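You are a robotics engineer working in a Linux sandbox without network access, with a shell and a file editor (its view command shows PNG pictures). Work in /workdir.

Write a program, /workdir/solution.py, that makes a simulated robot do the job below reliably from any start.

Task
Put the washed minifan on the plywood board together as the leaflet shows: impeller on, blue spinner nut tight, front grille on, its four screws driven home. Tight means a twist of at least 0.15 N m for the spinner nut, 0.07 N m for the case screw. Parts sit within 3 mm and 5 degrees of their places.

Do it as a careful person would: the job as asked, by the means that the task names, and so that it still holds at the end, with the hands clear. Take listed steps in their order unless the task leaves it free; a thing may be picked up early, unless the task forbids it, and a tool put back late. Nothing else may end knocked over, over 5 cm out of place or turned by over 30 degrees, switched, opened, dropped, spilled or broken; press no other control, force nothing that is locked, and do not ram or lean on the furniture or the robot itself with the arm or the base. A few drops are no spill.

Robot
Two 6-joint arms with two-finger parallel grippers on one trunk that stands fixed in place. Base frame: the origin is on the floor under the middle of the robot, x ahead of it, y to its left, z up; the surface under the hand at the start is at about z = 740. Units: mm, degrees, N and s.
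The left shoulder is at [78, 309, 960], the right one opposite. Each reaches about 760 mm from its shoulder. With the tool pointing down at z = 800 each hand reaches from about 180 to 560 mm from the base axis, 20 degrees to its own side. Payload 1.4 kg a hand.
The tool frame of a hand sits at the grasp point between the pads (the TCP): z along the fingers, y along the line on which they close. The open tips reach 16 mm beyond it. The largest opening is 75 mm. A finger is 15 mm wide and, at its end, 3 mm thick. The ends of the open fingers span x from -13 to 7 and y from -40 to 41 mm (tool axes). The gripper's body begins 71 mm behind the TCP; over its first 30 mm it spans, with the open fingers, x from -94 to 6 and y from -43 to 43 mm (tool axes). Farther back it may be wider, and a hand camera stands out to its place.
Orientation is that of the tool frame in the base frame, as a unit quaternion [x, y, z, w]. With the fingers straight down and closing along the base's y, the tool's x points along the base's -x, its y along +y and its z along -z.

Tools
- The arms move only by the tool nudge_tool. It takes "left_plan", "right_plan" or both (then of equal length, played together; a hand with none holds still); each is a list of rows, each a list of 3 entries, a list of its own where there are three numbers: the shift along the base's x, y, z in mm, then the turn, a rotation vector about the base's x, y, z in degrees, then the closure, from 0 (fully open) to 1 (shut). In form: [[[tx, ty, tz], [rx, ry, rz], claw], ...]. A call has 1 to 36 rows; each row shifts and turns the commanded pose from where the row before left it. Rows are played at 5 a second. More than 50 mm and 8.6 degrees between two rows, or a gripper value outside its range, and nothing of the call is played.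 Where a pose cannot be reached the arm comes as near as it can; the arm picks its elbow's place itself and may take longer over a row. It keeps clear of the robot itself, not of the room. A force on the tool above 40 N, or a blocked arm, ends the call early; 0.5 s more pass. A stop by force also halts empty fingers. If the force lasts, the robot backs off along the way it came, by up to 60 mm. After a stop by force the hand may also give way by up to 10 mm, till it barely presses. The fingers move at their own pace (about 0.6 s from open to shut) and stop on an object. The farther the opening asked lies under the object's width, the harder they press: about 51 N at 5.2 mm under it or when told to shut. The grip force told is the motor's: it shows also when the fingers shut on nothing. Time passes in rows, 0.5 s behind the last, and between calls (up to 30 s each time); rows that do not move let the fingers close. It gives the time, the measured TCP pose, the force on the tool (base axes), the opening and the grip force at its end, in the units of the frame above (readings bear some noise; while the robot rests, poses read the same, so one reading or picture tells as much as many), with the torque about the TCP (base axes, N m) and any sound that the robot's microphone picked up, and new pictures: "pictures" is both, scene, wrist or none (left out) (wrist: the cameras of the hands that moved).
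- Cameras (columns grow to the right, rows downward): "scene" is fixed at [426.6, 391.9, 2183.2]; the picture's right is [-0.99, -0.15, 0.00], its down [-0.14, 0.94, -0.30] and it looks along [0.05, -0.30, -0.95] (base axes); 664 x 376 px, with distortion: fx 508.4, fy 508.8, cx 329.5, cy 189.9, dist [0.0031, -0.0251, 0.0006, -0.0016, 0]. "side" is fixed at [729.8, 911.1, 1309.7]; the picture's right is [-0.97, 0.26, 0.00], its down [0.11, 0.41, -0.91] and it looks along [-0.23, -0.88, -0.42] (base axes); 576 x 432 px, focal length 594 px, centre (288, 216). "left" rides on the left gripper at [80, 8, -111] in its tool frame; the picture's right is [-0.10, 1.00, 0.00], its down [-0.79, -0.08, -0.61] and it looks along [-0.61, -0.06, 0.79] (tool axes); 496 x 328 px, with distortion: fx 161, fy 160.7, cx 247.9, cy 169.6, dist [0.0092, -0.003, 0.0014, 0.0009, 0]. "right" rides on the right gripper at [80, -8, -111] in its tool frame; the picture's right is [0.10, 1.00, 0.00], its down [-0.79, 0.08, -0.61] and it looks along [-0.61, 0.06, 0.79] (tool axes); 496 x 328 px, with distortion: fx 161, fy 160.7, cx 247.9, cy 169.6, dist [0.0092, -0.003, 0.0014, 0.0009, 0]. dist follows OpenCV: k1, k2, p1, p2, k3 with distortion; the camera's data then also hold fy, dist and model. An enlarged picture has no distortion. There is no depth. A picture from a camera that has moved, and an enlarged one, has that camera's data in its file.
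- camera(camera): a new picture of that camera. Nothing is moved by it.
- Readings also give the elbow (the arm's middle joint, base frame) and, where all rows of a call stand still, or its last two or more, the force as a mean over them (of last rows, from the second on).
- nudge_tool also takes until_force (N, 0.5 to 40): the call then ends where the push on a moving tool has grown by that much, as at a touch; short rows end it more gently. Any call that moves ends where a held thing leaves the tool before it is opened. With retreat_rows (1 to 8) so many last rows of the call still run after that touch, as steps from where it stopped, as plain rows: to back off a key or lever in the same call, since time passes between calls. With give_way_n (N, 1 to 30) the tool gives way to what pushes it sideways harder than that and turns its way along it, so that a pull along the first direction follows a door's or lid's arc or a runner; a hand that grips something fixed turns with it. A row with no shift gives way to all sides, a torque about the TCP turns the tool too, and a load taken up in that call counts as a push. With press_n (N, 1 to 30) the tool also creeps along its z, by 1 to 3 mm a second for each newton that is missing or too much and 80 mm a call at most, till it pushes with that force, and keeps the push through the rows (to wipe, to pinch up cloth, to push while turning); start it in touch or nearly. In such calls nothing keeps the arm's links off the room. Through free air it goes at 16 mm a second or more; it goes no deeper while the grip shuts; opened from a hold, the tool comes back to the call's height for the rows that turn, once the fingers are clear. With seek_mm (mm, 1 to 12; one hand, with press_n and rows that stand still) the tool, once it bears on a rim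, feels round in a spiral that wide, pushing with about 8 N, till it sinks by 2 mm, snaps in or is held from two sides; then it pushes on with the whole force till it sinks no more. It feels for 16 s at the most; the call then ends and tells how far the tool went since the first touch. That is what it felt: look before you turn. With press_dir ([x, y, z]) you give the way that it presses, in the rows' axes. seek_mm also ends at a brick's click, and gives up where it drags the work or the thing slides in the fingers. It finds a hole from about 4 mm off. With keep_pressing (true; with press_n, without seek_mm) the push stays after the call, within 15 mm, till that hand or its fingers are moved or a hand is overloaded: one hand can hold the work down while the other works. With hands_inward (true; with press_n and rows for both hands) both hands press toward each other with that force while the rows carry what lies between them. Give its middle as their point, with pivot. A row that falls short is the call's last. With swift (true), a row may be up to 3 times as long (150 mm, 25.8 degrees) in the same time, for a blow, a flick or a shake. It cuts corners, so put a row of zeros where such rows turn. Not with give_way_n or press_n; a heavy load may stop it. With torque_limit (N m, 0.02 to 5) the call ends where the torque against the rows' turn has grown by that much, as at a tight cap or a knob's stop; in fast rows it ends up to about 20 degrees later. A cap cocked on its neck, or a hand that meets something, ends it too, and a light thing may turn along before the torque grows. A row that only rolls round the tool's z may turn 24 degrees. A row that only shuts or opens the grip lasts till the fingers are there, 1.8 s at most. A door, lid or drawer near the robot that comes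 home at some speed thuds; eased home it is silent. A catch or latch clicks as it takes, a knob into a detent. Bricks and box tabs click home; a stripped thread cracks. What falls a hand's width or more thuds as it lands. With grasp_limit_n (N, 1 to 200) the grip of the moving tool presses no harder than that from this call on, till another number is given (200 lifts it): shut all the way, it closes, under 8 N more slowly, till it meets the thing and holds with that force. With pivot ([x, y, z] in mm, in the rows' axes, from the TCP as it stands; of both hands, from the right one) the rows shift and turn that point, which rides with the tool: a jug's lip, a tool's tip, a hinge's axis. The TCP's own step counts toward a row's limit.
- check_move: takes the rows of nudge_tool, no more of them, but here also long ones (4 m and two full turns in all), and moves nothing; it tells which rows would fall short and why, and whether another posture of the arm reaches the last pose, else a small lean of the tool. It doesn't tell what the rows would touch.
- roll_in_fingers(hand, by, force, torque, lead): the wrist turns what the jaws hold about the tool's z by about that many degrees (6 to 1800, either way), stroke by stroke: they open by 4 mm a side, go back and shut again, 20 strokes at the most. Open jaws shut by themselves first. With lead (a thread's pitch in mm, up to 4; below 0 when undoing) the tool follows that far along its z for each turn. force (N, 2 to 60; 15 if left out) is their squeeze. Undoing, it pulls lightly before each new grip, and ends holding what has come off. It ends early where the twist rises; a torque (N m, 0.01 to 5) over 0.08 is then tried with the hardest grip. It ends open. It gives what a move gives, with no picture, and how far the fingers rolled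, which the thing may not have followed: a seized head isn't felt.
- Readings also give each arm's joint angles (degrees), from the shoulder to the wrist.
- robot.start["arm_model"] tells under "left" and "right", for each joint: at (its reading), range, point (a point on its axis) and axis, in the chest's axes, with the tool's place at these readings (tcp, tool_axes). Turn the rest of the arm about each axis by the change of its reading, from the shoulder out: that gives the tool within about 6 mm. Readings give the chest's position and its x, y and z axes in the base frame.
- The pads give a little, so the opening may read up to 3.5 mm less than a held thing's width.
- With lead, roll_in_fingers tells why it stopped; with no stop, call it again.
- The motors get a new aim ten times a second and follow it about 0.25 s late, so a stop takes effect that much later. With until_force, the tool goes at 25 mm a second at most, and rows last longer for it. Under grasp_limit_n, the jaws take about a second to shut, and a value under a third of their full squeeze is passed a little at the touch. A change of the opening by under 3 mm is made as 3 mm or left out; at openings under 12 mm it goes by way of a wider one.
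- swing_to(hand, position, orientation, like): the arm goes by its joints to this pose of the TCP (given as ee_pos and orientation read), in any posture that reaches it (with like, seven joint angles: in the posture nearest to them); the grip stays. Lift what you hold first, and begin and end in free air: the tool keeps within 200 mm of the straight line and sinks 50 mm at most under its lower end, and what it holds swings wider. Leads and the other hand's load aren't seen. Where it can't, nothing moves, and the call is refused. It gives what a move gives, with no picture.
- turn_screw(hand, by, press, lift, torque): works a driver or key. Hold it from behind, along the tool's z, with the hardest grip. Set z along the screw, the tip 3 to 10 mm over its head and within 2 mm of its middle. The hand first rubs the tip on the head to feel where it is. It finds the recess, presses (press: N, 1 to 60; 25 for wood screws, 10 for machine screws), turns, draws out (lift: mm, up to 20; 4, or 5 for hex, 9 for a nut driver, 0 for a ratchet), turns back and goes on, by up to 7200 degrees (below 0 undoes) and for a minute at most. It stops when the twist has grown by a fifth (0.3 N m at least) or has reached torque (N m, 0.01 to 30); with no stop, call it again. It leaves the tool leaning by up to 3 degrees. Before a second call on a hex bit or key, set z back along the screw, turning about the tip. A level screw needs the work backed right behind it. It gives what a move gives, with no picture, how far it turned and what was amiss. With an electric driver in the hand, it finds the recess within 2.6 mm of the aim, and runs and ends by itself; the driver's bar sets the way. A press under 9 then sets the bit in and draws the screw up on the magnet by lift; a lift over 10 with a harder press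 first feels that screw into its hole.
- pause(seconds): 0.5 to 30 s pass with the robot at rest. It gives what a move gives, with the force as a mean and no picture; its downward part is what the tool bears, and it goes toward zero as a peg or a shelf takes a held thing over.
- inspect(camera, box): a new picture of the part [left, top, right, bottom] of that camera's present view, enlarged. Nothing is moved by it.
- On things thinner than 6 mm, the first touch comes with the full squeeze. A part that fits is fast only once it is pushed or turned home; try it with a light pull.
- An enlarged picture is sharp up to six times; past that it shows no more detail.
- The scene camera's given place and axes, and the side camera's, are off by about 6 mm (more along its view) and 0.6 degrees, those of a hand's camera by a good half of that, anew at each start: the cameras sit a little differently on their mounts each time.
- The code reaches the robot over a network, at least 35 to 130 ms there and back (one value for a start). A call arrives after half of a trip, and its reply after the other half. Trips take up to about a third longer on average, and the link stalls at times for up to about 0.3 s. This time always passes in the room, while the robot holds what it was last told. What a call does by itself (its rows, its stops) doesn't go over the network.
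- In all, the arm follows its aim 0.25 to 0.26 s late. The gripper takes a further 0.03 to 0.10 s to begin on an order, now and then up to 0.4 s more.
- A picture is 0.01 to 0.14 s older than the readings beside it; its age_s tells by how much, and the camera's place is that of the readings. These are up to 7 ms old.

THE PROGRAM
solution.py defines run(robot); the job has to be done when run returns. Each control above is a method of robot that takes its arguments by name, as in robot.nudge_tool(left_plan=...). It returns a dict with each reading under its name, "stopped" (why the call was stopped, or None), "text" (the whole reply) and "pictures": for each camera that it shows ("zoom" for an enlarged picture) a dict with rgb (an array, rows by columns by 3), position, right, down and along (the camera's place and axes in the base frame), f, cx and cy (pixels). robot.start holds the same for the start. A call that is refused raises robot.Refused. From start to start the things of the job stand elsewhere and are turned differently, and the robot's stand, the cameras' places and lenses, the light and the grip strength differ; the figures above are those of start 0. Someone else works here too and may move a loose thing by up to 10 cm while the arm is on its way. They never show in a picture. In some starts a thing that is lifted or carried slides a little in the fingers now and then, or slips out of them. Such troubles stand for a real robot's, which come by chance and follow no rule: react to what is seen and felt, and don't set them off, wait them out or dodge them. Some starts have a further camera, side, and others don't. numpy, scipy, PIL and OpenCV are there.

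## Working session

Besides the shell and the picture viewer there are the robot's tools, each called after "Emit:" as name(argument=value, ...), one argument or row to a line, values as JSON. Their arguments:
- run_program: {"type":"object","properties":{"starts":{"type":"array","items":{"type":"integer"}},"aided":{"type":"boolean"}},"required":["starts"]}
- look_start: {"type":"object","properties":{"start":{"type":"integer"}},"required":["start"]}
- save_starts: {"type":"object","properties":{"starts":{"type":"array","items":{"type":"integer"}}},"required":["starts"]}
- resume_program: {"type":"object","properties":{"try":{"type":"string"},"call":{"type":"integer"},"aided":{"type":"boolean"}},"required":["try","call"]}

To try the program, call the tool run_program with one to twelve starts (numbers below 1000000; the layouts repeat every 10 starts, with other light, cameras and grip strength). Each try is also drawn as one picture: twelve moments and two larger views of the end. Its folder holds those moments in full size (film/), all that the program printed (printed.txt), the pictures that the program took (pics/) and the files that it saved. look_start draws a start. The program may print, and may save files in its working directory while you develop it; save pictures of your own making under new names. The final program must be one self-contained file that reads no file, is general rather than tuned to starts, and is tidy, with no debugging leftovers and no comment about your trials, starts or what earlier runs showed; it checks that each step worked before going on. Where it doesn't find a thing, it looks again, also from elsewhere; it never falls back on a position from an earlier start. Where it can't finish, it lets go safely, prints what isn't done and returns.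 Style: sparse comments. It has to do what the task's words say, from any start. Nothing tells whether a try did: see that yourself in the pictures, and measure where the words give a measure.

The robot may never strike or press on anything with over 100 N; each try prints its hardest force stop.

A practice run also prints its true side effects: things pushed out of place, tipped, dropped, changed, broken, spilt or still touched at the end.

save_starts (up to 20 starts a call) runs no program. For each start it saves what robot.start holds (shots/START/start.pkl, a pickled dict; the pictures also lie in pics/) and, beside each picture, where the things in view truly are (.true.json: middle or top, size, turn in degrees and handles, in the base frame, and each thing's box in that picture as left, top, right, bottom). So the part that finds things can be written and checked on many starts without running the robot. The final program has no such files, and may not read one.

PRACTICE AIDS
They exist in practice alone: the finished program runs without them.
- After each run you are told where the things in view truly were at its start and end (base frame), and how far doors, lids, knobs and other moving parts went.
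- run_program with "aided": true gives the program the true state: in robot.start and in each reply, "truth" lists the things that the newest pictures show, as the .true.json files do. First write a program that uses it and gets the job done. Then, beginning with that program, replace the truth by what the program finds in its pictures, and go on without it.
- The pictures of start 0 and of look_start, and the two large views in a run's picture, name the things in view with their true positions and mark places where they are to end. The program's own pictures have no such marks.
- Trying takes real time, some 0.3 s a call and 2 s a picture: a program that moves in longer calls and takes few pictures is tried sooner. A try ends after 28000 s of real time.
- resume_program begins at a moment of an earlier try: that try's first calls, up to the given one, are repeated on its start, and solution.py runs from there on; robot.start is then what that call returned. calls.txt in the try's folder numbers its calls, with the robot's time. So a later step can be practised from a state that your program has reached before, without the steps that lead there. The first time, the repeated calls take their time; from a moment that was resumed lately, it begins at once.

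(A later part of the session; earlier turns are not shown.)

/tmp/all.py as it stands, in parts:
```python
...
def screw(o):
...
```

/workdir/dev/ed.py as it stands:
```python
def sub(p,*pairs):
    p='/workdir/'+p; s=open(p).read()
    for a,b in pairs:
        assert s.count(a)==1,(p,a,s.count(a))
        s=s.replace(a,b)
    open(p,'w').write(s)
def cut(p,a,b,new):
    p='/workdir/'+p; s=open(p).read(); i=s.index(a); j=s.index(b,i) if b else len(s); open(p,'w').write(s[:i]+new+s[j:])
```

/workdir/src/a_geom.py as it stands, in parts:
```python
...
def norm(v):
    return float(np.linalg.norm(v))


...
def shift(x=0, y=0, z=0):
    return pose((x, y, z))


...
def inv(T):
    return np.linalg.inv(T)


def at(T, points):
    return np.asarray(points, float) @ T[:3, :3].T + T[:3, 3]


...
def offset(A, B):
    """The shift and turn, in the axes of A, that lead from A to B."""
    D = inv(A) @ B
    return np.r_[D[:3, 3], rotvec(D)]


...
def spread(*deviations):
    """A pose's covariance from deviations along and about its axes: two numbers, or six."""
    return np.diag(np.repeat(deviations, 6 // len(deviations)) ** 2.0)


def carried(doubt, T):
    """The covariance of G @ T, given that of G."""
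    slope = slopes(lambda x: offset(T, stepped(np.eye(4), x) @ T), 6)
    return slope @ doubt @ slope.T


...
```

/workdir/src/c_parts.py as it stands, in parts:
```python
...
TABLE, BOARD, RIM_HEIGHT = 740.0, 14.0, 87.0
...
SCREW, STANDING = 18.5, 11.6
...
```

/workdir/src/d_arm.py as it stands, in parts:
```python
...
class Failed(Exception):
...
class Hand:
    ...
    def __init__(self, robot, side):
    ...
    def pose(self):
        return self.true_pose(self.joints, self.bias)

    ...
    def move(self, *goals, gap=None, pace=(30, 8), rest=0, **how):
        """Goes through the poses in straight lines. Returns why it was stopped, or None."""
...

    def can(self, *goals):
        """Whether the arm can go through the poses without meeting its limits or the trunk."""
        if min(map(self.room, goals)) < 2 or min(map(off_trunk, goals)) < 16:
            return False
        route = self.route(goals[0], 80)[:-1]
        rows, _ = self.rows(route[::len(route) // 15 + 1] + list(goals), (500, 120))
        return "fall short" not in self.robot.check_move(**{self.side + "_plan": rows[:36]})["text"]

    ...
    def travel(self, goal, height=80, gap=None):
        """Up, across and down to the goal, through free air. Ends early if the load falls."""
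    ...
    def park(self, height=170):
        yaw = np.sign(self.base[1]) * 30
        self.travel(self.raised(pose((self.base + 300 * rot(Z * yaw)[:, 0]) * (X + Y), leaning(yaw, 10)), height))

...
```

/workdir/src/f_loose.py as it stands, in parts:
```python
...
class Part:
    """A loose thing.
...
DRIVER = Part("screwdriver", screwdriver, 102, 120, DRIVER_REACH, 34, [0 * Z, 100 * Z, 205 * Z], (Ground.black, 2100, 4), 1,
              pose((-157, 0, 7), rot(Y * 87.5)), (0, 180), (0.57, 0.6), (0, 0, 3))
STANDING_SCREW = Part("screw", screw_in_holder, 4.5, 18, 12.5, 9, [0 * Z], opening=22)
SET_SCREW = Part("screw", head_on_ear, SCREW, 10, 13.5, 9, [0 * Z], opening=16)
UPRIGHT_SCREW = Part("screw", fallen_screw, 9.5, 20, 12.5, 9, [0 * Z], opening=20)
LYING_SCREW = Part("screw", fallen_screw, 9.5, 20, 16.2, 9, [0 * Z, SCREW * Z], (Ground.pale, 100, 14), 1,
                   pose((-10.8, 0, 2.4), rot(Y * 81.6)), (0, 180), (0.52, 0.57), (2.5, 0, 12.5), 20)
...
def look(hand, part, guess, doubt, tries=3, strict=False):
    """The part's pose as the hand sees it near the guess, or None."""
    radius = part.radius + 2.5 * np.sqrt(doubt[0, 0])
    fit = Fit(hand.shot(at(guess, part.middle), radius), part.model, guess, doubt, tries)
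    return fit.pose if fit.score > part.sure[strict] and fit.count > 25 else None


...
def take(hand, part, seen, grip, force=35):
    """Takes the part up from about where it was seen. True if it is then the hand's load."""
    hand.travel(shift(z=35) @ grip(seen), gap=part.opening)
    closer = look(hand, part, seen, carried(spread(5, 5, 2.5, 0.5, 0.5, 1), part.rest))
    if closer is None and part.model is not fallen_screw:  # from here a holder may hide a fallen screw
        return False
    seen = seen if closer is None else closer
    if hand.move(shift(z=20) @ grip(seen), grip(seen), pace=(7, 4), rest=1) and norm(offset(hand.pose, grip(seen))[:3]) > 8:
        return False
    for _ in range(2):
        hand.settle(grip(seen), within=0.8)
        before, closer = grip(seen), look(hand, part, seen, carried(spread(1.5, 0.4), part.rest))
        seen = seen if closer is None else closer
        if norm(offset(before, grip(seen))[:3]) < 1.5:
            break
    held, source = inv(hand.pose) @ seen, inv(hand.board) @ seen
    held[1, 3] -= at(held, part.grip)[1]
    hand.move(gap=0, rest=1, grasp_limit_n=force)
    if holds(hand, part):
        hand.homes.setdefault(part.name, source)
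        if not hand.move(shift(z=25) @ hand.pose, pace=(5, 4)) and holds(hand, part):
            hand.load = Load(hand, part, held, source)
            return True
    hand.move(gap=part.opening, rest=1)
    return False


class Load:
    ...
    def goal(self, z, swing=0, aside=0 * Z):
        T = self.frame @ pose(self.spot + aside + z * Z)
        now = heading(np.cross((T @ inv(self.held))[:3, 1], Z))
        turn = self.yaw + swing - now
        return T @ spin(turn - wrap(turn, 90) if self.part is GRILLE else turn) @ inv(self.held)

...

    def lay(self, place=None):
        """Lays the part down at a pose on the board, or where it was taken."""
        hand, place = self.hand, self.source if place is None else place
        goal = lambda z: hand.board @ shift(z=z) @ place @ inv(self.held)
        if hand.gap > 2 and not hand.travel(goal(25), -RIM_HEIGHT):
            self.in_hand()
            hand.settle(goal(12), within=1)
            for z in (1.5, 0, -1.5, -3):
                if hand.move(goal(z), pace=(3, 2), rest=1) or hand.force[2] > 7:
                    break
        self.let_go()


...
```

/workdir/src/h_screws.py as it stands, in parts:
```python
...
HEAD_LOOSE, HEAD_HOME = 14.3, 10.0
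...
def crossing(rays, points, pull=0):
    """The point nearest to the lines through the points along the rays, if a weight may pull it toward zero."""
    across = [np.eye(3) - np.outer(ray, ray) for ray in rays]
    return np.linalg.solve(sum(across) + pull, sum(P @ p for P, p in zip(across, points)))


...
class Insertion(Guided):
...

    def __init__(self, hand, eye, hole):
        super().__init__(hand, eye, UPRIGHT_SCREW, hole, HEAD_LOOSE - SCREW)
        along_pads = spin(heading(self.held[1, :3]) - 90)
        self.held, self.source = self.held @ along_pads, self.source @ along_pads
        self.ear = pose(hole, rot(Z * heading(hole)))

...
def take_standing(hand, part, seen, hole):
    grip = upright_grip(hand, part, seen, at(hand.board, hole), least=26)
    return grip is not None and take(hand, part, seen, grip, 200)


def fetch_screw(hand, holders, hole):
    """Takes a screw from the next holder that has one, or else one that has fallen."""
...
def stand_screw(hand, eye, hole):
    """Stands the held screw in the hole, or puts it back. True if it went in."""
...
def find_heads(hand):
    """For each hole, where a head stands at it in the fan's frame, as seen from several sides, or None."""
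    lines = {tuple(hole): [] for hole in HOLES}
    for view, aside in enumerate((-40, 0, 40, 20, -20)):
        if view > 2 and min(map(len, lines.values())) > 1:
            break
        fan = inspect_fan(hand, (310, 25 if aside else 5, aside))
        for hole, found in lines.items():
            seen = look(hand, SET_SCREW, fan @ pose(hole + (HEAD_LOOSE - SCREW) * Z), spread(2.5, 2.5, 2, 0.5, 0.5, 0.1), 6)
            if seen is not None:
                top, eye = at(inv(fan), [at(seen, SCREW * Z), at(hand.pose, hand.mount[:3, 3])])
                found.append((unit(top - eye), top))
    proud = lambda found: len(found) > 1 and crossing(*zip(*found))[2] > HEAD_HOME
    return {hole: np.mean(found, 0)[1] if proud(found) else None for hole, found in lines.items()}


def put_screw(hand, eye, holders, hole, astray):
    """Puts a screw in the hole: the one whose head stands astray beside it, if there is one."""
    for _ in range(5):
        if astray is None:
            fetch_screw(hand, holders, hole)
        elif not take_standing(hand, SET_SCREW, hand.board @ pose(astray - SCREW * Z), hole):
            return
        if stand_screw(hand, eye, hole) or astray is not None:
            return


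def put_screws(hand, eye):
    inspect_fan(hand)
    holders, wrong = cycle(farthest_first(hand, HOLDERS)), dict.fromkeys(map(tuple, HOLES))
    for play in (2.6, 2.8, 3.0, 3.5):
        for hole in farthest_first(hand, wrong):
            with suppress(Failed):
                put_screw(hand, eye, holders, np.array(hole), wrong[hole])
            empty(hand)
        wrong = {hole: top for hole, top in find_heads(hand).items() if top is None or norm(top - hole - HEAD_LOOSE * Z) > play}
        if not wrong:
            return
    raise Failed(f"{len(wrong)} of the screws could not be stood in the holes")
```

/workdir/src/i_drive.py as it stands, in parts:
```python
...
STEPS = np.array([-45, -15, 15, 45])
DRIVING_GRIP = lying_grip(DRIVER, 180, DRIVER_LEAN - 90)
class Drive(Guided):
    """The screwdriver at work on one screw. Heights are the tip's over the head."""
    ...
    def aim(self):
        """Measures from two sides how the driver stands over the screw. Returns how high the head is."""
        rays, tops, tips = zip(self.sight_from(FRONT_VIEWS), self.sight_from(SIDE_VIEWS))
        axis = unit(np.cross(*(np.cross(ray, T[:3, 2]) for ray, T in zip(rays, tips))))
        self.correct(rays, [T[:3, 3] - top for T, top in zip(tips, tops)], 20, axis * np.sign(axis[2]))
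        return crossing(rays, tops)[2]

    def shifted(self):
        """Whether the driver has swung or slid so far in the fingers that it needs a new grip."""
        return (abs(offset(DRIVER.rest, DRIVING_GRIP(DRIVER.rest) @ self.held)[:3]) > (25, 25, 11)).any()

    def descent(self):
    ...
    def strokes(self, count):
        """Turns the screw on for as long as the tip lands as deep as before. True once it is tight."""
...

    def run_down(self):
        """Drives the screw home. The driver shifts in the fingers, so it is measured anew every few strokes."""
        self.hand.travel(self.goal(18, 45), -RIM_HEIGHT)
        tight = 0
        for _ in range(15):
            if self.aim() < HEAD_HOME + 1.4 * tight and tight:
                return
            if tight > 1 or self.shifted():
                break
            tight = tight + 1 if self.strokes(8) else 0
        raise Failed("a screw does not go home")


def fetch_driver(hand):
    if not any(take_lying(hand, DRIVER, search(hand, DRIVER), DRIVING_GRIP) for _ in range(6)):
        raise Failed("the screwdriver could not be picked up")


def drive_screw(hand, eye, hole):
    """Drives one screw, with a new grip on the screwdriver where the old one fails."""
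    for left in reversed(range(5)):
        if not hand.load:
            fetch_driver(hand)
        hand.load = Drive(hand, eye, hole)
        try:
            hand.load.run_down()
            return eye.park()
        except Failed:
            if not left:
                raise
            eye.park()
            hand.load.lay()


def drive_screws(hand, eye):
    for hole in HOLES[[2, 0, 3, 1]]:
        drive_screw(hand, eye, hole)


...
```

```bash
cd /workdir; cat > /tmp/ed2.py <<'E'
exec(open('dev/ed.py').read())
sub('src/d_arm.py',
('''    def can(self, *goals):''','''    def lower(self, goal):
        """Comes down to the goal, at the last in small steps, or as far as it can without bearing on something."""
        for z in (6, 3, 0):
            if self.move(shift(z=z) @ goal, pace=(5, 4), rest=1) or self.force[2] > 10:
                break

    def can(self, *goals):'''))
sub('src/f_loose.py',
("""SET_SCREW = Part("screw", head_on_ear, SCREW, 10, 13.5, 9, [0 * Z], opening=16)""","""SET_SCREW = Part("screw", head_on_ear, SCREW, 10, 13.5, 9, [0 * Z], sure=(0.45, 0.52), opening=16)"""),
("""    closer = look(hand, part, seen, carried(spread(5, 5, 2.5, 0.5, 0.5, 1), part.rest))
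    if closer is None and part.model is not fallen_screw:  # from here a holder may hide a fallen screw
""","""    closer = look(hand, part, seen, carried(spread(5, 5, 0.5 if part is SET_SCREW else 2.5, 0.5, 0.5, 1), part.rest))
    if closer is None and part not in (SET_SCREW, UPRIGHT_SCREW, LYING_SCREW):  # from here a stray screw may be hidden
"""),
("""    if hand.move(shift(z=20) @ grip(seen), grip(seen), pace=(7, 4), rest=1) and norm(offset(hand.pose, grip(seen))[:3]) > 8:
""","""    hand.move(shift(z=20) @ grip(seen), pace=(7, 4))
    hand.lower(grip(seen))
    if norm(offset(hand.pose, grip(seen))[:3]) > 12:
"""),
('''    def lay(self, place=None):''','''    def laying(self, place):
        return place @ inv(self.held)

    def lay(self, place=None):'''),
("goal = lambda z: hand.board @ shift(z=z) @ place @ inv(self.held)","goal = lambda z: hand.board @ shift(z=z) @ self.laying(place)"),
("hand.travel(goal(25), -RIM_HEIGHT):","hand.travel(goal(35), -RIM_HEIGHT):"),
("""            for z in (1.5, 0, -1.5, -3):
                if hand.move(goal(z), pace=(3, 2), rest=1) or hand.force[2] > 7:
                    break
""","""            hand.lower(goal(-2))
"""))
sub('src/h_screws.py',
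("""            seen = look(hand, SET_SCREW, fan @ pose(hole + (HEAD_LOOSE - SCREW) * Z), spread(2.5, 2.5, 2, 0.5, 0.5, 0.1), 6)
""","""            guess = fan @ pose(hole + (HEAD_LOOSE - SCREW) * Z)
            seen = look(hand, SET_SCREW, guess, spread(2.5, 2.5, 2, 0.5, 0.5, 0.1), 6, strict=True)
"""))
sub('src/i_drive.py',
("""    def __init__(self, hand, eye, hole):
        super().__init__(hand, eye, DRIVER, hole, HEAD_LOOSE)
        self.leads = np.full(len(STEPS), -0.5)
""","""    def __init__(self, hand, eye, hole, height):
        super().__init__(hand, eye, DRIVER, hole, height)
        self.leads, self.top = np.full(len(STEPS), -0.5), self.spot.copy()
"""),
('''over the screw. Returns how high the head is."""''','''over the screw, and where the top of its head is."""'''),
("        return crossing(rays, tops)[2]","        self.top = crossing(rays, tops)"),
("(25, 25, 11)).any()\n",'''(25, 25, 13)).any()

    def laying(self, place):
        """The wrist leans no farther than it did to take the driver, and the board swings that back in the fingers."""
        T = DRIVING_GRIP(place)
        T = pose(at(place, DRIVER.grip) - at(T @ self.held, DRIVER.grip)) @ T
        return min(T, super().laying(place), key=lambda T: T[2, 2])
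'''))
cut('src/i_drive.py',"    def run_down(self):","def fetch_driver",'''    def idles(self):
        """Whether the screw has been turned and turned without going down."""
        return self.spot[2] <= HEAD_HOME and self.top[2] > HEAD_LOOSE - 0.5

    def run_down(self):
        """Drives the screw, with the driver measured anew every few strokes. True once it is tight and home."""
        self.hand.travel(self.goal(18, 45), -RIM_HEIGHT)
        self.aim()
        tight = 0
        for _ in range(14):
            tight = tight + 1 if self.strokes(8) else 0
            self.aim()
            if tight and self.top[2] < HEAD_HOME + 1.4 * tight:
                return True
            if tight > 1 or self.shifted() or self.idles():
                break
        return False


''')
cut('src/i_drive.py',"def drive_screw(","def drive_screws",'''def drive_screw(hand, eye, hole):
    """Drives one screw, with a new grip on the driver where the old one fails. A screw that does not bite is set anew."""
    height = HEAD_LOOSE
    for _ in range(7):
        if not hand.load:
            fetch_driver(hand)
        hand.load = drive = Drive(hand, eye, hole, height)
        with suppress(Failed):
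            if drive.run_down():
                return eye.park()
        eye.park()
        drive.lay()
        height = drive.spot[2]
        if drive.idles():
            height = HEAD_LOOSE
            reset_screw(hand, eye, hole, drive.top)
    raise Failed("a screw does not go home")


''')
cut('src/h_screws.py',"def put_screw(","def put_screws",'''def put_screw(hand, eye, hole, holders):
    for _ in range(4):
        fetch_screw(hand, holders, hole)
        if stand_screw(hand, eye, hole):
            return


def reset_screw(hand, eye, hole, top):
    """Takes a screw that has missed the thread, by where the top of its head is, and stands it in the hole anew."""
    if take_standing(hand, SET_SCREW, hand.board @ pose(top - SCREW * Z), hole):
        stand_screw(hand, eye, hole)


''')
sub('src/h_screws.py',
("""                put_screw(hand, eye, holders, np.array(hole), wrong[hole])
""","""                if wrong[hole] is None:
                    put_screw(hand, eye, np.array(hole), holders)
                else:
                    reset_screw(hand, eye, np.array(hole), wrong[hole])
"""))
E
python3 /tmp/ed2.py; cat src/b_vision.py
```

```text
# ---------------------------------------------------------------- pictures

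TONES = {
    "light": lambda r, g, b: r + g + b + 40,
    "dark": lambda r, g, b: -(r + g + b + 40),
    "yellow": lambda r, g, b: np.maximum(np.minimum(r, g) - b, 0) + 15,
    "blue": lambda r, g, b: np.maximum(b - r + 20, 0) + 25,
    "orange": lambda r, g, b: np.maximum(r - 1.2 * g, 0) + 15,
    "white": lambda r, g, b: 100 * (b + 10) / (r + 10),
    "metal": lambda r, g, b: -(r + 40) ** 1.35 / (b + 40),
}


class Shot:
    """An undistorted picture with its camera's pose."""

    def __init__(self, picture, camera=None):
        self.rgb = np.asarray(picture["rgb"], np.float32)
        self.f, self.centre = picture["f"], np.array([picture["cx"], picture["cy"]])
        if camera is None:
            axes = np.column_stack([picture[k] for k in ("right", "down", "along")])
            camera = pose(picture["position"], Rotation.from_matrix(axes).as_matrix())
        self.camera = camera
        self.free = np.ones(self.rgb.shape[:2], np.uint8)
        self.cache = {}

    def local(self, points):
        return (points - self.camera[:3, 3]) @ self.camera[:3, :3]

    def pixel(self, points):
        q = self.local(points)
        return self.centre + self.f * q[..., :2] / np.maximum(q[..., 2:], 1)

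    def ray(self, pixel):
        d = (np.asarray(pixel, float) - self.centre) / self.f
        return np.concatenate([d, np.ones_like(d[..., :1])], -1) @ self.camera[:3, :3].T

    def on_plane(self, pixel, frame, z):
        """Where the pixel's ray meets the height z of frame, in that frame."""
        eye, d = at(inv(frame), self.camera[:3, 3]), self.ray(pixel) @ frame[:3, :3]
        return eye + d * (z - eye[2]) / d[..., 2:]

    def hide(self, points):
        hull = cv2.convexHull(np.clip(self.pixel(points), -3000, 3000).astype(np.int32))
        cv2.fillConvexPoly(self.free, hull, 0)

    def hide_gripper(self, T, gap):
        for hull in gripper_hulls(gap):
            self.hide(at(T, hull))

    def sees(self, pixel):
        u, v = np.round(pixel[..., 0]).astype(int), np.round(pixel[..., 1]).astype(int)
        h, w = self.free.shape
        return (u > 2) & (u < w - 3) & (v > 2) & (v < h - 3) & (self.free[v.clip(0, h - 1), u.clip(0, w - 1)] > 0)

    def tone(self, name, blur=0.7):
        """A grey picture in which one kind of surface stands out."""
        if (name, blur) not in self.cache:
            self.cache[name, blur] = cv2.GaussianBlur(TONES[name](*np.moveaxis(self.rgb, 2, 0)), (0, 0), blur)
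        return self.cache[name, blur]


class Ground:
    """A shot redrawn from straight above, at one height of a frame, 2 mm to a cell."""

    def __init__(self, shot, frame, z, half_x, half_y):
        x, y = np.meshgrid(np.arange(-half_x, half_x, 2.0), np.arange(-half_y, half_y, 2.0))
        self.points = np.dstack([x, y, np.full_like(x, z)])
        pixel = shot.pixel(at(frame, self.points))
        self.seen = shot.sees(pixel)
        self.r, self.g, self.b = np.moveaxis(sample(shot.rgb, pixel), 2, 0) + 1

    def yellow(self):
        return self.seen & (self.b < 0.45 * self.g) & (self.g > 0.72 * self.r) & (self.g > 50)

    def pale(self):
        """Less coloured than the wood round it."""
        tint = self.b / self.r
        wood = self.seen & (tint > 0.35) & (abs(self.points[..., :2]) < BOARD_SIZE / 2).all(2)
        return self.seen & (tint > 1.17 * np.percentile(tint[wood if wood.any() else self.seen], 45))

    def white(self):
        return self.pale() & (self.b < 1.25 * self.r) & (self.b > 0.8 * np.median(self.b[self.seen]))

    def black(self):
        return self.pale() & (self.r < 0.6 * np.median(self.r[self.seen]))

    def blue(self):
        return self.seen & (self.b > 1.6 * self.r) & (self.b > 1.1 * self.g)

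    def blobs(self, mask, area, bridge):
        """The middle and the heading of each patch of about this area, the likeliest first."""
        mask = cv2.morphologyEx(mask.astype(np.uint8), cv2.MORPH_OPEN, np.ones((2, 2), np.uint8))
        mask = cv2.morphologyEx(mask, cv2.MORPH_CLOSE, np.ones((bridge // 2 | 1,) * 2, np.uint8))
        _, labels, stats, _ = cv2.connectedComponentsWithStats(mask)
        misfit = abs(np.log(4 * stats[:, 4] / area))
        for k in (k for k in np.argsort(misfit) if k and misfit[k] < 1.2):
            points = self.points[labels == k]
            yield points.mean(0), heading(np.linalg.eigh(np.cov(points[:, :2].T))[1][:, 1])

    def peaks(self, mask, radius, count):
        """The places round which the mask is densest, each with the share of the disc that it fills."""
        disc = cv2.getStructuringElement(cv2.MORPH_ELLIPSE, (int(radius) | 1,) * 2).astype(np.float32)
        share = cv2.filter2D(mask.astype(np.float32), -1, disc / disc.sum(), borderType=cv2.BORDER_CONSTANT)
        for _ in range(count):
            best = np.unravel_index(share.argmax(), share.shape)
            yield self.points[best], float(share[best])
            share[np.linalg.norm(self.points - self.points[best], axis=2) < 1.4 * radius] = 0


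def sample(image, pixel):
    pixel = np.asarray(pixel, np.float32)
    flat = pixel.reshape(-1, pixel.shape[-2], 2)
    out = cv2.remap(image, flat[..., 0], flat[..., 1], cv2.INTER_LINEAR, borderMode=cv2.BORDER_REPLICATE)
    return out.reshape(pixel.shape[:-1] + image.shape[2:])


class Outline:
    """Points on a thing's edges. At each, its tone falls toward the direction out."""

    def __init__(self, eye):
        self.eye, self.parts = eye, []

    def add(self, points, along, out, tone, signed=True, weight=1.0, keep=None):
        shown = slice(None) if keep is None else keep(points)
        points, along, out = (np.broadcast_to(a, points.shape)[shown] for a in (points, along, out))
        n = len(points)
        self.parts.append((points, along, out, np.full(n, tone, "U8"), np.full(n, signed), np.full(n, weight)))

    def ring(self, centre, radius, n, tone, side=0, hole=False, slope=0.0, **how):
        """side: 1 for the half that faces the eye, -1 for the other half."""
        a = (np.arange(n) + 0.5) * 2 * np.pi / n
        out = np.c_[np.cos(a), np.sin(a), 0 * a]
        points = np.asarray(centre, float) + radius * out
        shown = side * np.einsum("ij,ij->i", self.eye - points, out + slope * Z) >= 0
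        self.add(points[shown], np.cross(Z, out[shown]), out[shown] * (-1 if hole else 1), tone, **how)

    def line(self, a, b, n, out, tone, **how):
        self.add(np.linspace(a, b, n), unit(np.subtract(b, a)), np.asarray(out, float), tone, **how)

    def flanks(self, centre, radius, z0, z1, n, tone, upper=None, **how):
        """The two side lines of an upright cylinder, or of a cone with another upper radius."""
        centre = np.array([centre[0], centre[1], 0.0])
        toward = (self.eye - centre) * (1, 1, 0)
        if norm(toward) > 1.2 * radius:
            for sign in (1, -1):
                out = rot(Z * sign * np.degrees(np.arccos(radius / norm(toward)))) @ unit(toward)
                self.line(centre + radius * out + z0 * Z, centre + (upper or radius) * out + z1 * Z, n, out, tone, **how)

    def band(self, z, radius, n, tone, out, **how):
        """The line between two colours round an upright cylinder, as far as it faces the eye."""
        a = np.radians(heading(self.eye) + np.linspace(-55, 55, n // 2))
        radial = np.c_[np.cos(a), np.sin(a), 0 * a]
        self.add(radius * radial + z * Z, np.cross(Z, radial), out, tone, **how)


def in_sight(eye, points, centre, radius, z0, z1, inner=0.0):
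    """Whether the lines from the eye to the points pass clear of an upright cylinder or tube."""
    heights = np.linspace(z0, z1, 6)[:, None]
    t = (heights - points[:, 2]) / (eye[2] - points[:, 2])
    r = np.linalg.norm(points[:, :2] + t[..., None] * (eye - points)[:, :2] - centre[:2], axis=2)
    return ~((t > 1e-4) & (r < radius) & (r >= inner)).any(0)


class Edges:
    """An outline as one shot shows it with the thing at a given pose."""

    def __init__(self, shot, model, T, margin=0):
        outline = Outline(at(inv(T), shot.camera[:3, 3]))
        model(outline)
        points, along, out, tone, signed, weight = (np.concatenate(a) for a in zip(*outline.parts))
        pixel = shot.pixel(at(T, points))
        tangent = shot.pixel(at(T, points + 0.1 * along)) - pixel + 1e-9
        normal = unit(tangent[:, ::-1] * (1, -1))
        normal *= np.sign(((shot.pixel(at(T, points + 0.1 * out)) - pixel) * normal).sum(1) + 1e-12)[:, None]
        size = np.array(shot.free.shape[::-1])
        shown = (abs(pixel - size / 2) < size / 2 + margin).all(1) if margin else shot.sees(pixel)
        self.points, self.pixel, self.normal = points[shown], pixel[shown], normal[shown]
        self.tone, self.signed, self.weight = tone[shown], signed[shown], weight[shown]

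    def fall(self, shot, pixel, span, blur):
        """How much the tone falls across each edge at pixel[edge, candidate]: as it is, and as a share of it."""
        inside, outside = np.ones((2,) + pixel.shape[:2], np.float32)
        for name in set(self.tone):
            k = self.tone == name
            image, step = shot.tone(name, blur), self.normal[k, None] * span
            inside[k], outside[k] = sample(image, pixel[k] - step), sample(image, pixel[k] + step)
        fall = np.where(self.signed[:, None], inside - outside, abs(inside - outside)) * shot.sees(pixel)
        return fall, 2 * fall / abs(inside + outside)

    def nearest(self, shot, reach):
        """The offset of the best edge along each normal, whether there is one, and its contrast."""
        s = np.arange(-reach - 1, reach + 1.01, 0.5)
        g, contrast = self.fall(shot, self.pixel[:, None] + self.normal[:, None] * s[:, None], 1.0, 0.7)
        peak = (g[:, 1:-1] >= g[:, :-2]) & (g[:, 1:-1] > g[:, 2:]) & (contrast[:, 1:-1] > 0.03)
        merit = peak * np.tanh(contrast[:, 1:-1] / 0.25) * np.exp(-(s[1:-1] / reach) ** 2)
        k, i = merit.argmax(1) + 1, np.arange(len(g))
        a, b, c = g[i, k - 1], g[i, k], g[i, k + 1]
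        return s[k] + 0.25 * (a - c) / np.minimum(a - 2 * b + c, -1e-6), merit.max(1) > 0, contrast[i, k]


class Fit:
    """The pose of an outline in a shot, from a guess and its covariance. score is the share of edges found."""

    def __init__(self, shot, model, guess, doubt, tries=4):
        self.shot, self.model, self.guess, self.doubt = shot, model, guess, doubt
        self.pose, self.score, self.merit, self.count = guess, 0.0, -np.inf, 0
        self.information = np.zeros((6, 6))
        for start in self.starts(tries):
            self.refine(start)

    def starts(self, tries):
        """Draws poses from the covariance and slides each over the picture."""
        shot, found = self.shot, []
        first = Edges(shot, self.model, self.guess, 40)
        if len(first.points) < 8:
            return []
        middle = first.points.mean(0)
        slope = slopes(lambda x: shot.pixel(at(stepped(self.guess, x), middle)), 6)
        scatter = slope @ self.doubt @ slope.T + 0.5 * np.eye(2)
        gain = self.doubt @ slope.T @ np.linalg.inv(scatter)
        reach = 3 * np.sqrt(scatter.diagonal().max())
        blur = float(np.clip(np.ceil(reach / 20), 1, 3))
        line = np.arange(-min(reach // blur, 45), min(reach // blur, 45) + 1) * blur
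        grid = np.stack(np.meshgrid(line, line), -1).reshape(-1, 2)
        far = (grid @ np.linalg.inv(scatter) * grid).sum(1)
        grid, far = grid[far < 10], far[far < 10]
        draws = np.random.default_rng(0).multivariate_normal(np.zeros(6), self.doubt, tries)
        draws[0] = 0
        for x in draws - draws @ slope.T @ gain.T:
            edges = Edges(shot, self.model, stepped(self.guess, x), 40)
            if len(edges.points) < 8:
                continue
            contrast = edges.fall(shot, edges.pixel[:, None] + grid, blur, blur)[1]
            merit = edges.weight @ np.tanh(contrast / 0.25) * np.exp(-far / 40)
            for _ in range(2):
                best = merit.argmax()
                found.append((merit[best], stepped(self.guess, x + gain @ grid[best])))
                merit[np.linalg.norm(grid - grid[best], axis=1) < 3 * blur] = -1e9
        return [self.guess] + [T for _, T in sorted(found, key=lambda item: -item[0])[:2 + tries // 3]]

    def refine(self, T):
        shot, prior = self.shot, np.linalg.inv(self.doubt)
        for reach in (7, 6, 4.5, 3.5, 2.5, 2, 1.5):
            edges = Edges(shot, self.model, T)
            if len(edges.points) < 8:
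                return
            away, found, contrast = edges.nearest(shot, reach)
            slope = slopes(lambda x: (shot.pixel(at(stepped(T, x), edges.points)) * edges.normal).sum(1), 6)
            x, noise = np.zeros(6), max(reach / 4, 0.5)
            before, link = offset(self.guess, T), slopes(lambda x: offset(self.guess, stepped(T, x)), 6)
            for _ in range(4):
                w = found * edges.weight / (1 + ((away - slope @ x) / noise) ** 2) / noise ** 2 / 3
                information = slope.T @ (w[:, None] * slope)
                x = np.linalg.solve(information + link.T @ prior @ link, slope.T @ (w * away) - link.T @ prior @ before)
            T = stepped(T, x)
        close = found * np.exp(-((away - slope @ x) / 1.2) ** 2) * edges.weight
        merit = close @ np.tanh(abs(contrast) / 0.15) - 0.5 * before @ prior @ before
        if merit > self.merit:
            self.pose, self.merit, self.information = T, merit, information
            self.score, self.count = close.sum() / edges.weight.sum(), len(close)
```

```bash
cd /workdir && ls && ls src dev old && wc src/*.py && cat dev/watch.py && cat dev/e40.py && cat dev/mk.sh
```

```text
__pycache__
dev
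old
pics
runs
shots
solution.py
src
start0
v
dev:
cover.py
crop.py
dm.py
e1.py
e10.py
e11.py
e12.py
e13.py
e14.py
e15.py
e16.py
e17.py
e18.py
e19.py
e2.py
e20.py
e21.py
e22.py
e23.py
e24.py
e3.py
e30.py
e31.py
e32.py
e33.py
e4.py
e40.py
e5.py
e6.py
e7.py
e8.py
e9.py
ed.py
hooks.py
kin.py
lg.py
lib0.py
meas.py
mk.sh
mock.py
mont.py
names.py
prep.py
pv.py
rs.sh
t1.py
t10.py
t11.py
t12.py
t13.py
t14.py
t15.py
t16.py
t17.py
t18.py
t19.py
t2.py
t20.py
t21.py
t22.py
t23.py
t24.py
t3.py
t30.py
t31.py
t32.py
t33.py
t34.py
t35.py
t36.py
t37.py
t38.py
t4.py
t40.py
t41.py
t42.py
t5.py
t50.py
t51.py
t52.py
t53.py
t54.py
t6.py
t60.py
t61.py
t62.py
t63.py
t64.py
t65.py
t66.py
t67.py
t7.py
t70.py
t71.py
t72.py
t73.py
t74.py
t75.py
t76.py
t77.py
t78.py
t8.py
t80.py
t81.py
t82.py
t83.py
t84.py
t85.py
t86.py
t9.py
vz.py
w.py
watch.py

old:
src_032
src_033
src_034
src_037
src_038

src:
a_geom.py
b_vision.py
c_parts.py
d_arm.py
e_board.py
f_loose.py
g_fan.py
h_screws.py
i_drive.py
j_run.py
   91   281  2076 src/a_geom.py
  263  1761 13594 src/b_vision.py
  172  1149  7638 src/c_parts.py
  279  1876 13926 src/d_arm.py
  189  1210  8526 src/e_board.py
  263  1765 13266 src/f_loose.py
  111   532  4256 src/g_fan.py
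  193  1118  8864 src/h_screws.py
  180   967  7851 src/i_drive.py
   35   137  1339 src/j_run.py
 1776 10796 81336 total
def wrapf(name, show, owner=None):
    f = getattr(owner, name) if owner else globals()[name]
    def g(*a, **k):
        try: r = f(*a, **k)
        except Failed as e: log('>>', name, 'FAILED', e); raise
        try: log('>>', name, *show(r, *a, **k))
        except Exception as e: log('>> showerr', name, repr(e))
        return r
    g.__name__ = name
    setattr(owner, name, g) if owner else globals().__setitem__(name, g)
LAST = {}
_getattr = Spy.__getattr__
def _ga(s, k):
    f = _getattr(s, k)
    if k not in ('inspect', 'camera'): return f
    def g(**kw):
        o = f(**kw); LAST.update(truth(o)); return o
    return g
Spy.__getattr__ = _ga
def tr(*names): return [(n[:9], [(t['centre'], t['yaw'], t['tilt']) for t in LAST.get(n, [])]) for n in names]
def trs(p): return [(t['centre'], t['yaw'], t['tilt']) for t in LAST.get('case screw', []) if norm((np.array(t['centre']) - p)[:2]) < 25]
TRUE = {'impeller': 'fan impeller', 'spinner nut': 'spinner nut', 'grille': 'front grille', 'screw': 'case screw', 'screwdriver': 'cross screwdriver'}
now = lambda h: 't%.0f' % h.robot.last.get('time', h.reply['time'])
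wrapf('slide_board', lambda r, h, way: (now(h), way, h.board[:3, 3], heading(h.board[:3, 0]), tr('motor cage')))
wrapf('calibrate', lambda r, h: (now(h), h.side, h.bias, h.board[:3, 3], tr('motor cage')))
wrapf('search', lambda r, h, p, *f: (now(h), p.name, at(r, p.middle), 'on board', at(inv(h.board) @ r, p.middle), heading(r[:3, 2]), tr(TRUE[p.name])))
wrapf('take', lambda r, h, p, *a: (now(h), p.name, r, h.gap, h.load and h.load.held[:3, 3]))
wrapf('set_on', lambda r, s, *a: (now(s.hand), s.part.name, r, s.place(), 'tilt', between((s.hand.pose @ s.held)[:3, 2], Z)), Load)
wrapf('in_hand', lambda r, s: (s.part.name, r, s.held[:3, 3], s.held[:3, 2]), Load)
wrapf('lay', lambda r, s, *a: (now(s.hand), s.part.name), Load)
wrapf('draw_tight', lambda r, s, *a: (now(s.hand), r, s.swing(), s.hand.twist, s.place()), Load)
wrapf('run_nut_down', lambda r, s: (now(s.hand), r, s.place()))
wrapf('on_shaft', lambda r, h, p, z: (now(h), p.name, r[1], r[0] is not None and offset(h.board @ shift(z=z), r[0]), tr(TRUE[p.name], 'motor cage')))
wrapf('on_cage', lambda r, h: (now(h), r[1], r[0] is not None and offset(h.board, r[0]), tr('front grille', 'motor cage')))
wrapf('find_heads', lambda r, h: (now(h), [(None if t is None else t - k, trs(at(h.board, k))) for k, t in (h.shot() and r).items()]))
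wrapf('aim', lambda r, s: (now(s.hand), s.hole[:2], 'top %.2f spot %.2f' % (r, s.spot[2]), s.place(), 'tilt %.1f' % between(s.tip()[:3, 2], Z), s.held[:3, 3], trs(at(s.hand.board, s.hole))), Drive)
wrapf('sight_tip', lambda r, s: (r and (r[1] - s.spot, r[2][:3, 3] - r[1] - s.place()), trs(at(s.hand.board, s.hole))), Drive)
wrapf('land', lambda r, s: (now(s.hand), s.place(), s.hand.force[2], s.hand.twist), Drive)
wrapf('turn', lambda r, s, *a, **k: ('%.0f' % s.swing(), s.place(), 'leads', s.leads, 'tip %.2f' % (s.hand.moment @ s.hand.pose[:3, 1]), 'tw', s.hand.twist, s.hand.force[2], s.hand.gap, s.hand.reply[s.hand.side + '_grasp_force']), Drive)
def rel(s):
    c = (LAST.get('motor cage') or LAST.get('front grille'))[0]; y = heading(s.hand.board[:3, 0]); B = pose((*c['centre'][:2], 841), rot(Z * (y + wrap(c['yaw'] - y, 90))))
    return [(at(inv(B), t['centre']) - s.hole, t['yaw'], t['tilt']) for t in LAST.get('case screw', []) if norm((at(inv(B), t['centre']) - s.hole)[:2]) < 25]
wrapf('find_tip', lambda r, s, h, fan: (h.side, r and (r[0], r[1][:3, 3] - s.spot, r[1][:3, 2]), 'arm', s.place(), 'TRUE', rel(s)), Insertion)
wrapf('correct', lambda r, s, *a: ('%.2f' % r, s.place(), s.held[:3, 3], s.held[:3, 2]), Guided)
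wrapf('hover', lambda r, s, *a: (now(s.hand), s.place()), Insertion)
wrapf('feel_in', lambda r, s, *a: (now(s.hand), s.place(), s.hand.force), Insertion)
_feel = Insertion.feel_in
def _lfeel(s, *a):
    s.hand.shot(at(s.frame, s.spot), 20)
    try: log('>> landed', s.place(), s.hand.force, rel(s))
    except Exception: log('>> landed', s.place(), s.hand.force)
    return _feel(s, *a)
Insertion.feel_in = _lfeel
wrapf('set_in', lambda r, s: (now(s.hand), r, s.hole[:2], s.place(), s.hand.force, s.hand.shot() and rel(s)), Insertion)
wrapf('stand_screw', lambda r, h, e, hole: (now(h), r, h.shot() and trs(at(h.board, hole))))
wrapf('strokes', lambda r, s, n: (now(s.hand), r), Drive)
wrapf('drive_screw', lambda r, h, e, hole: (now(h), hole, trs(at(h.board, hole))))
for _k in ('draw_board', 'put_impeller', 'put_nut', 'put_grille', 'put_screws', 'drive_screws', 'return_driver', 'return_board'):
    wrapf(_k, lambda r, *h: (now(h[0]), 'call', h[0].robot.n))
_run = run
_run = run
_travel = Hand.travel
def _dtravel(s, goal, height=80, gap=None):
    if s.robot.last.get('time', 0) > LIMIT[0]: LIMIT[0] += 300; raise s.robot.Refused('time')
    return _travel(s, goal, height, gap)
Hand.travel = _dtravel
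_ground = Ground.__init__
def _kground(s, shot, frame, z, *a):
    _ground(s, shot, frame, z, *a); _n[0] += 1; keep(shot, 'g%03d_%d' % (_n[0], z))
Ground.__init__ = _kground
LIMIT = [2500]
def run(robot):
    _run(Spy(robot))
#!/bin/bash
cd /workdir; cat src/*.py dev/hooks.py "$@" > solution.py; python3 -m py_compile solution.py
```

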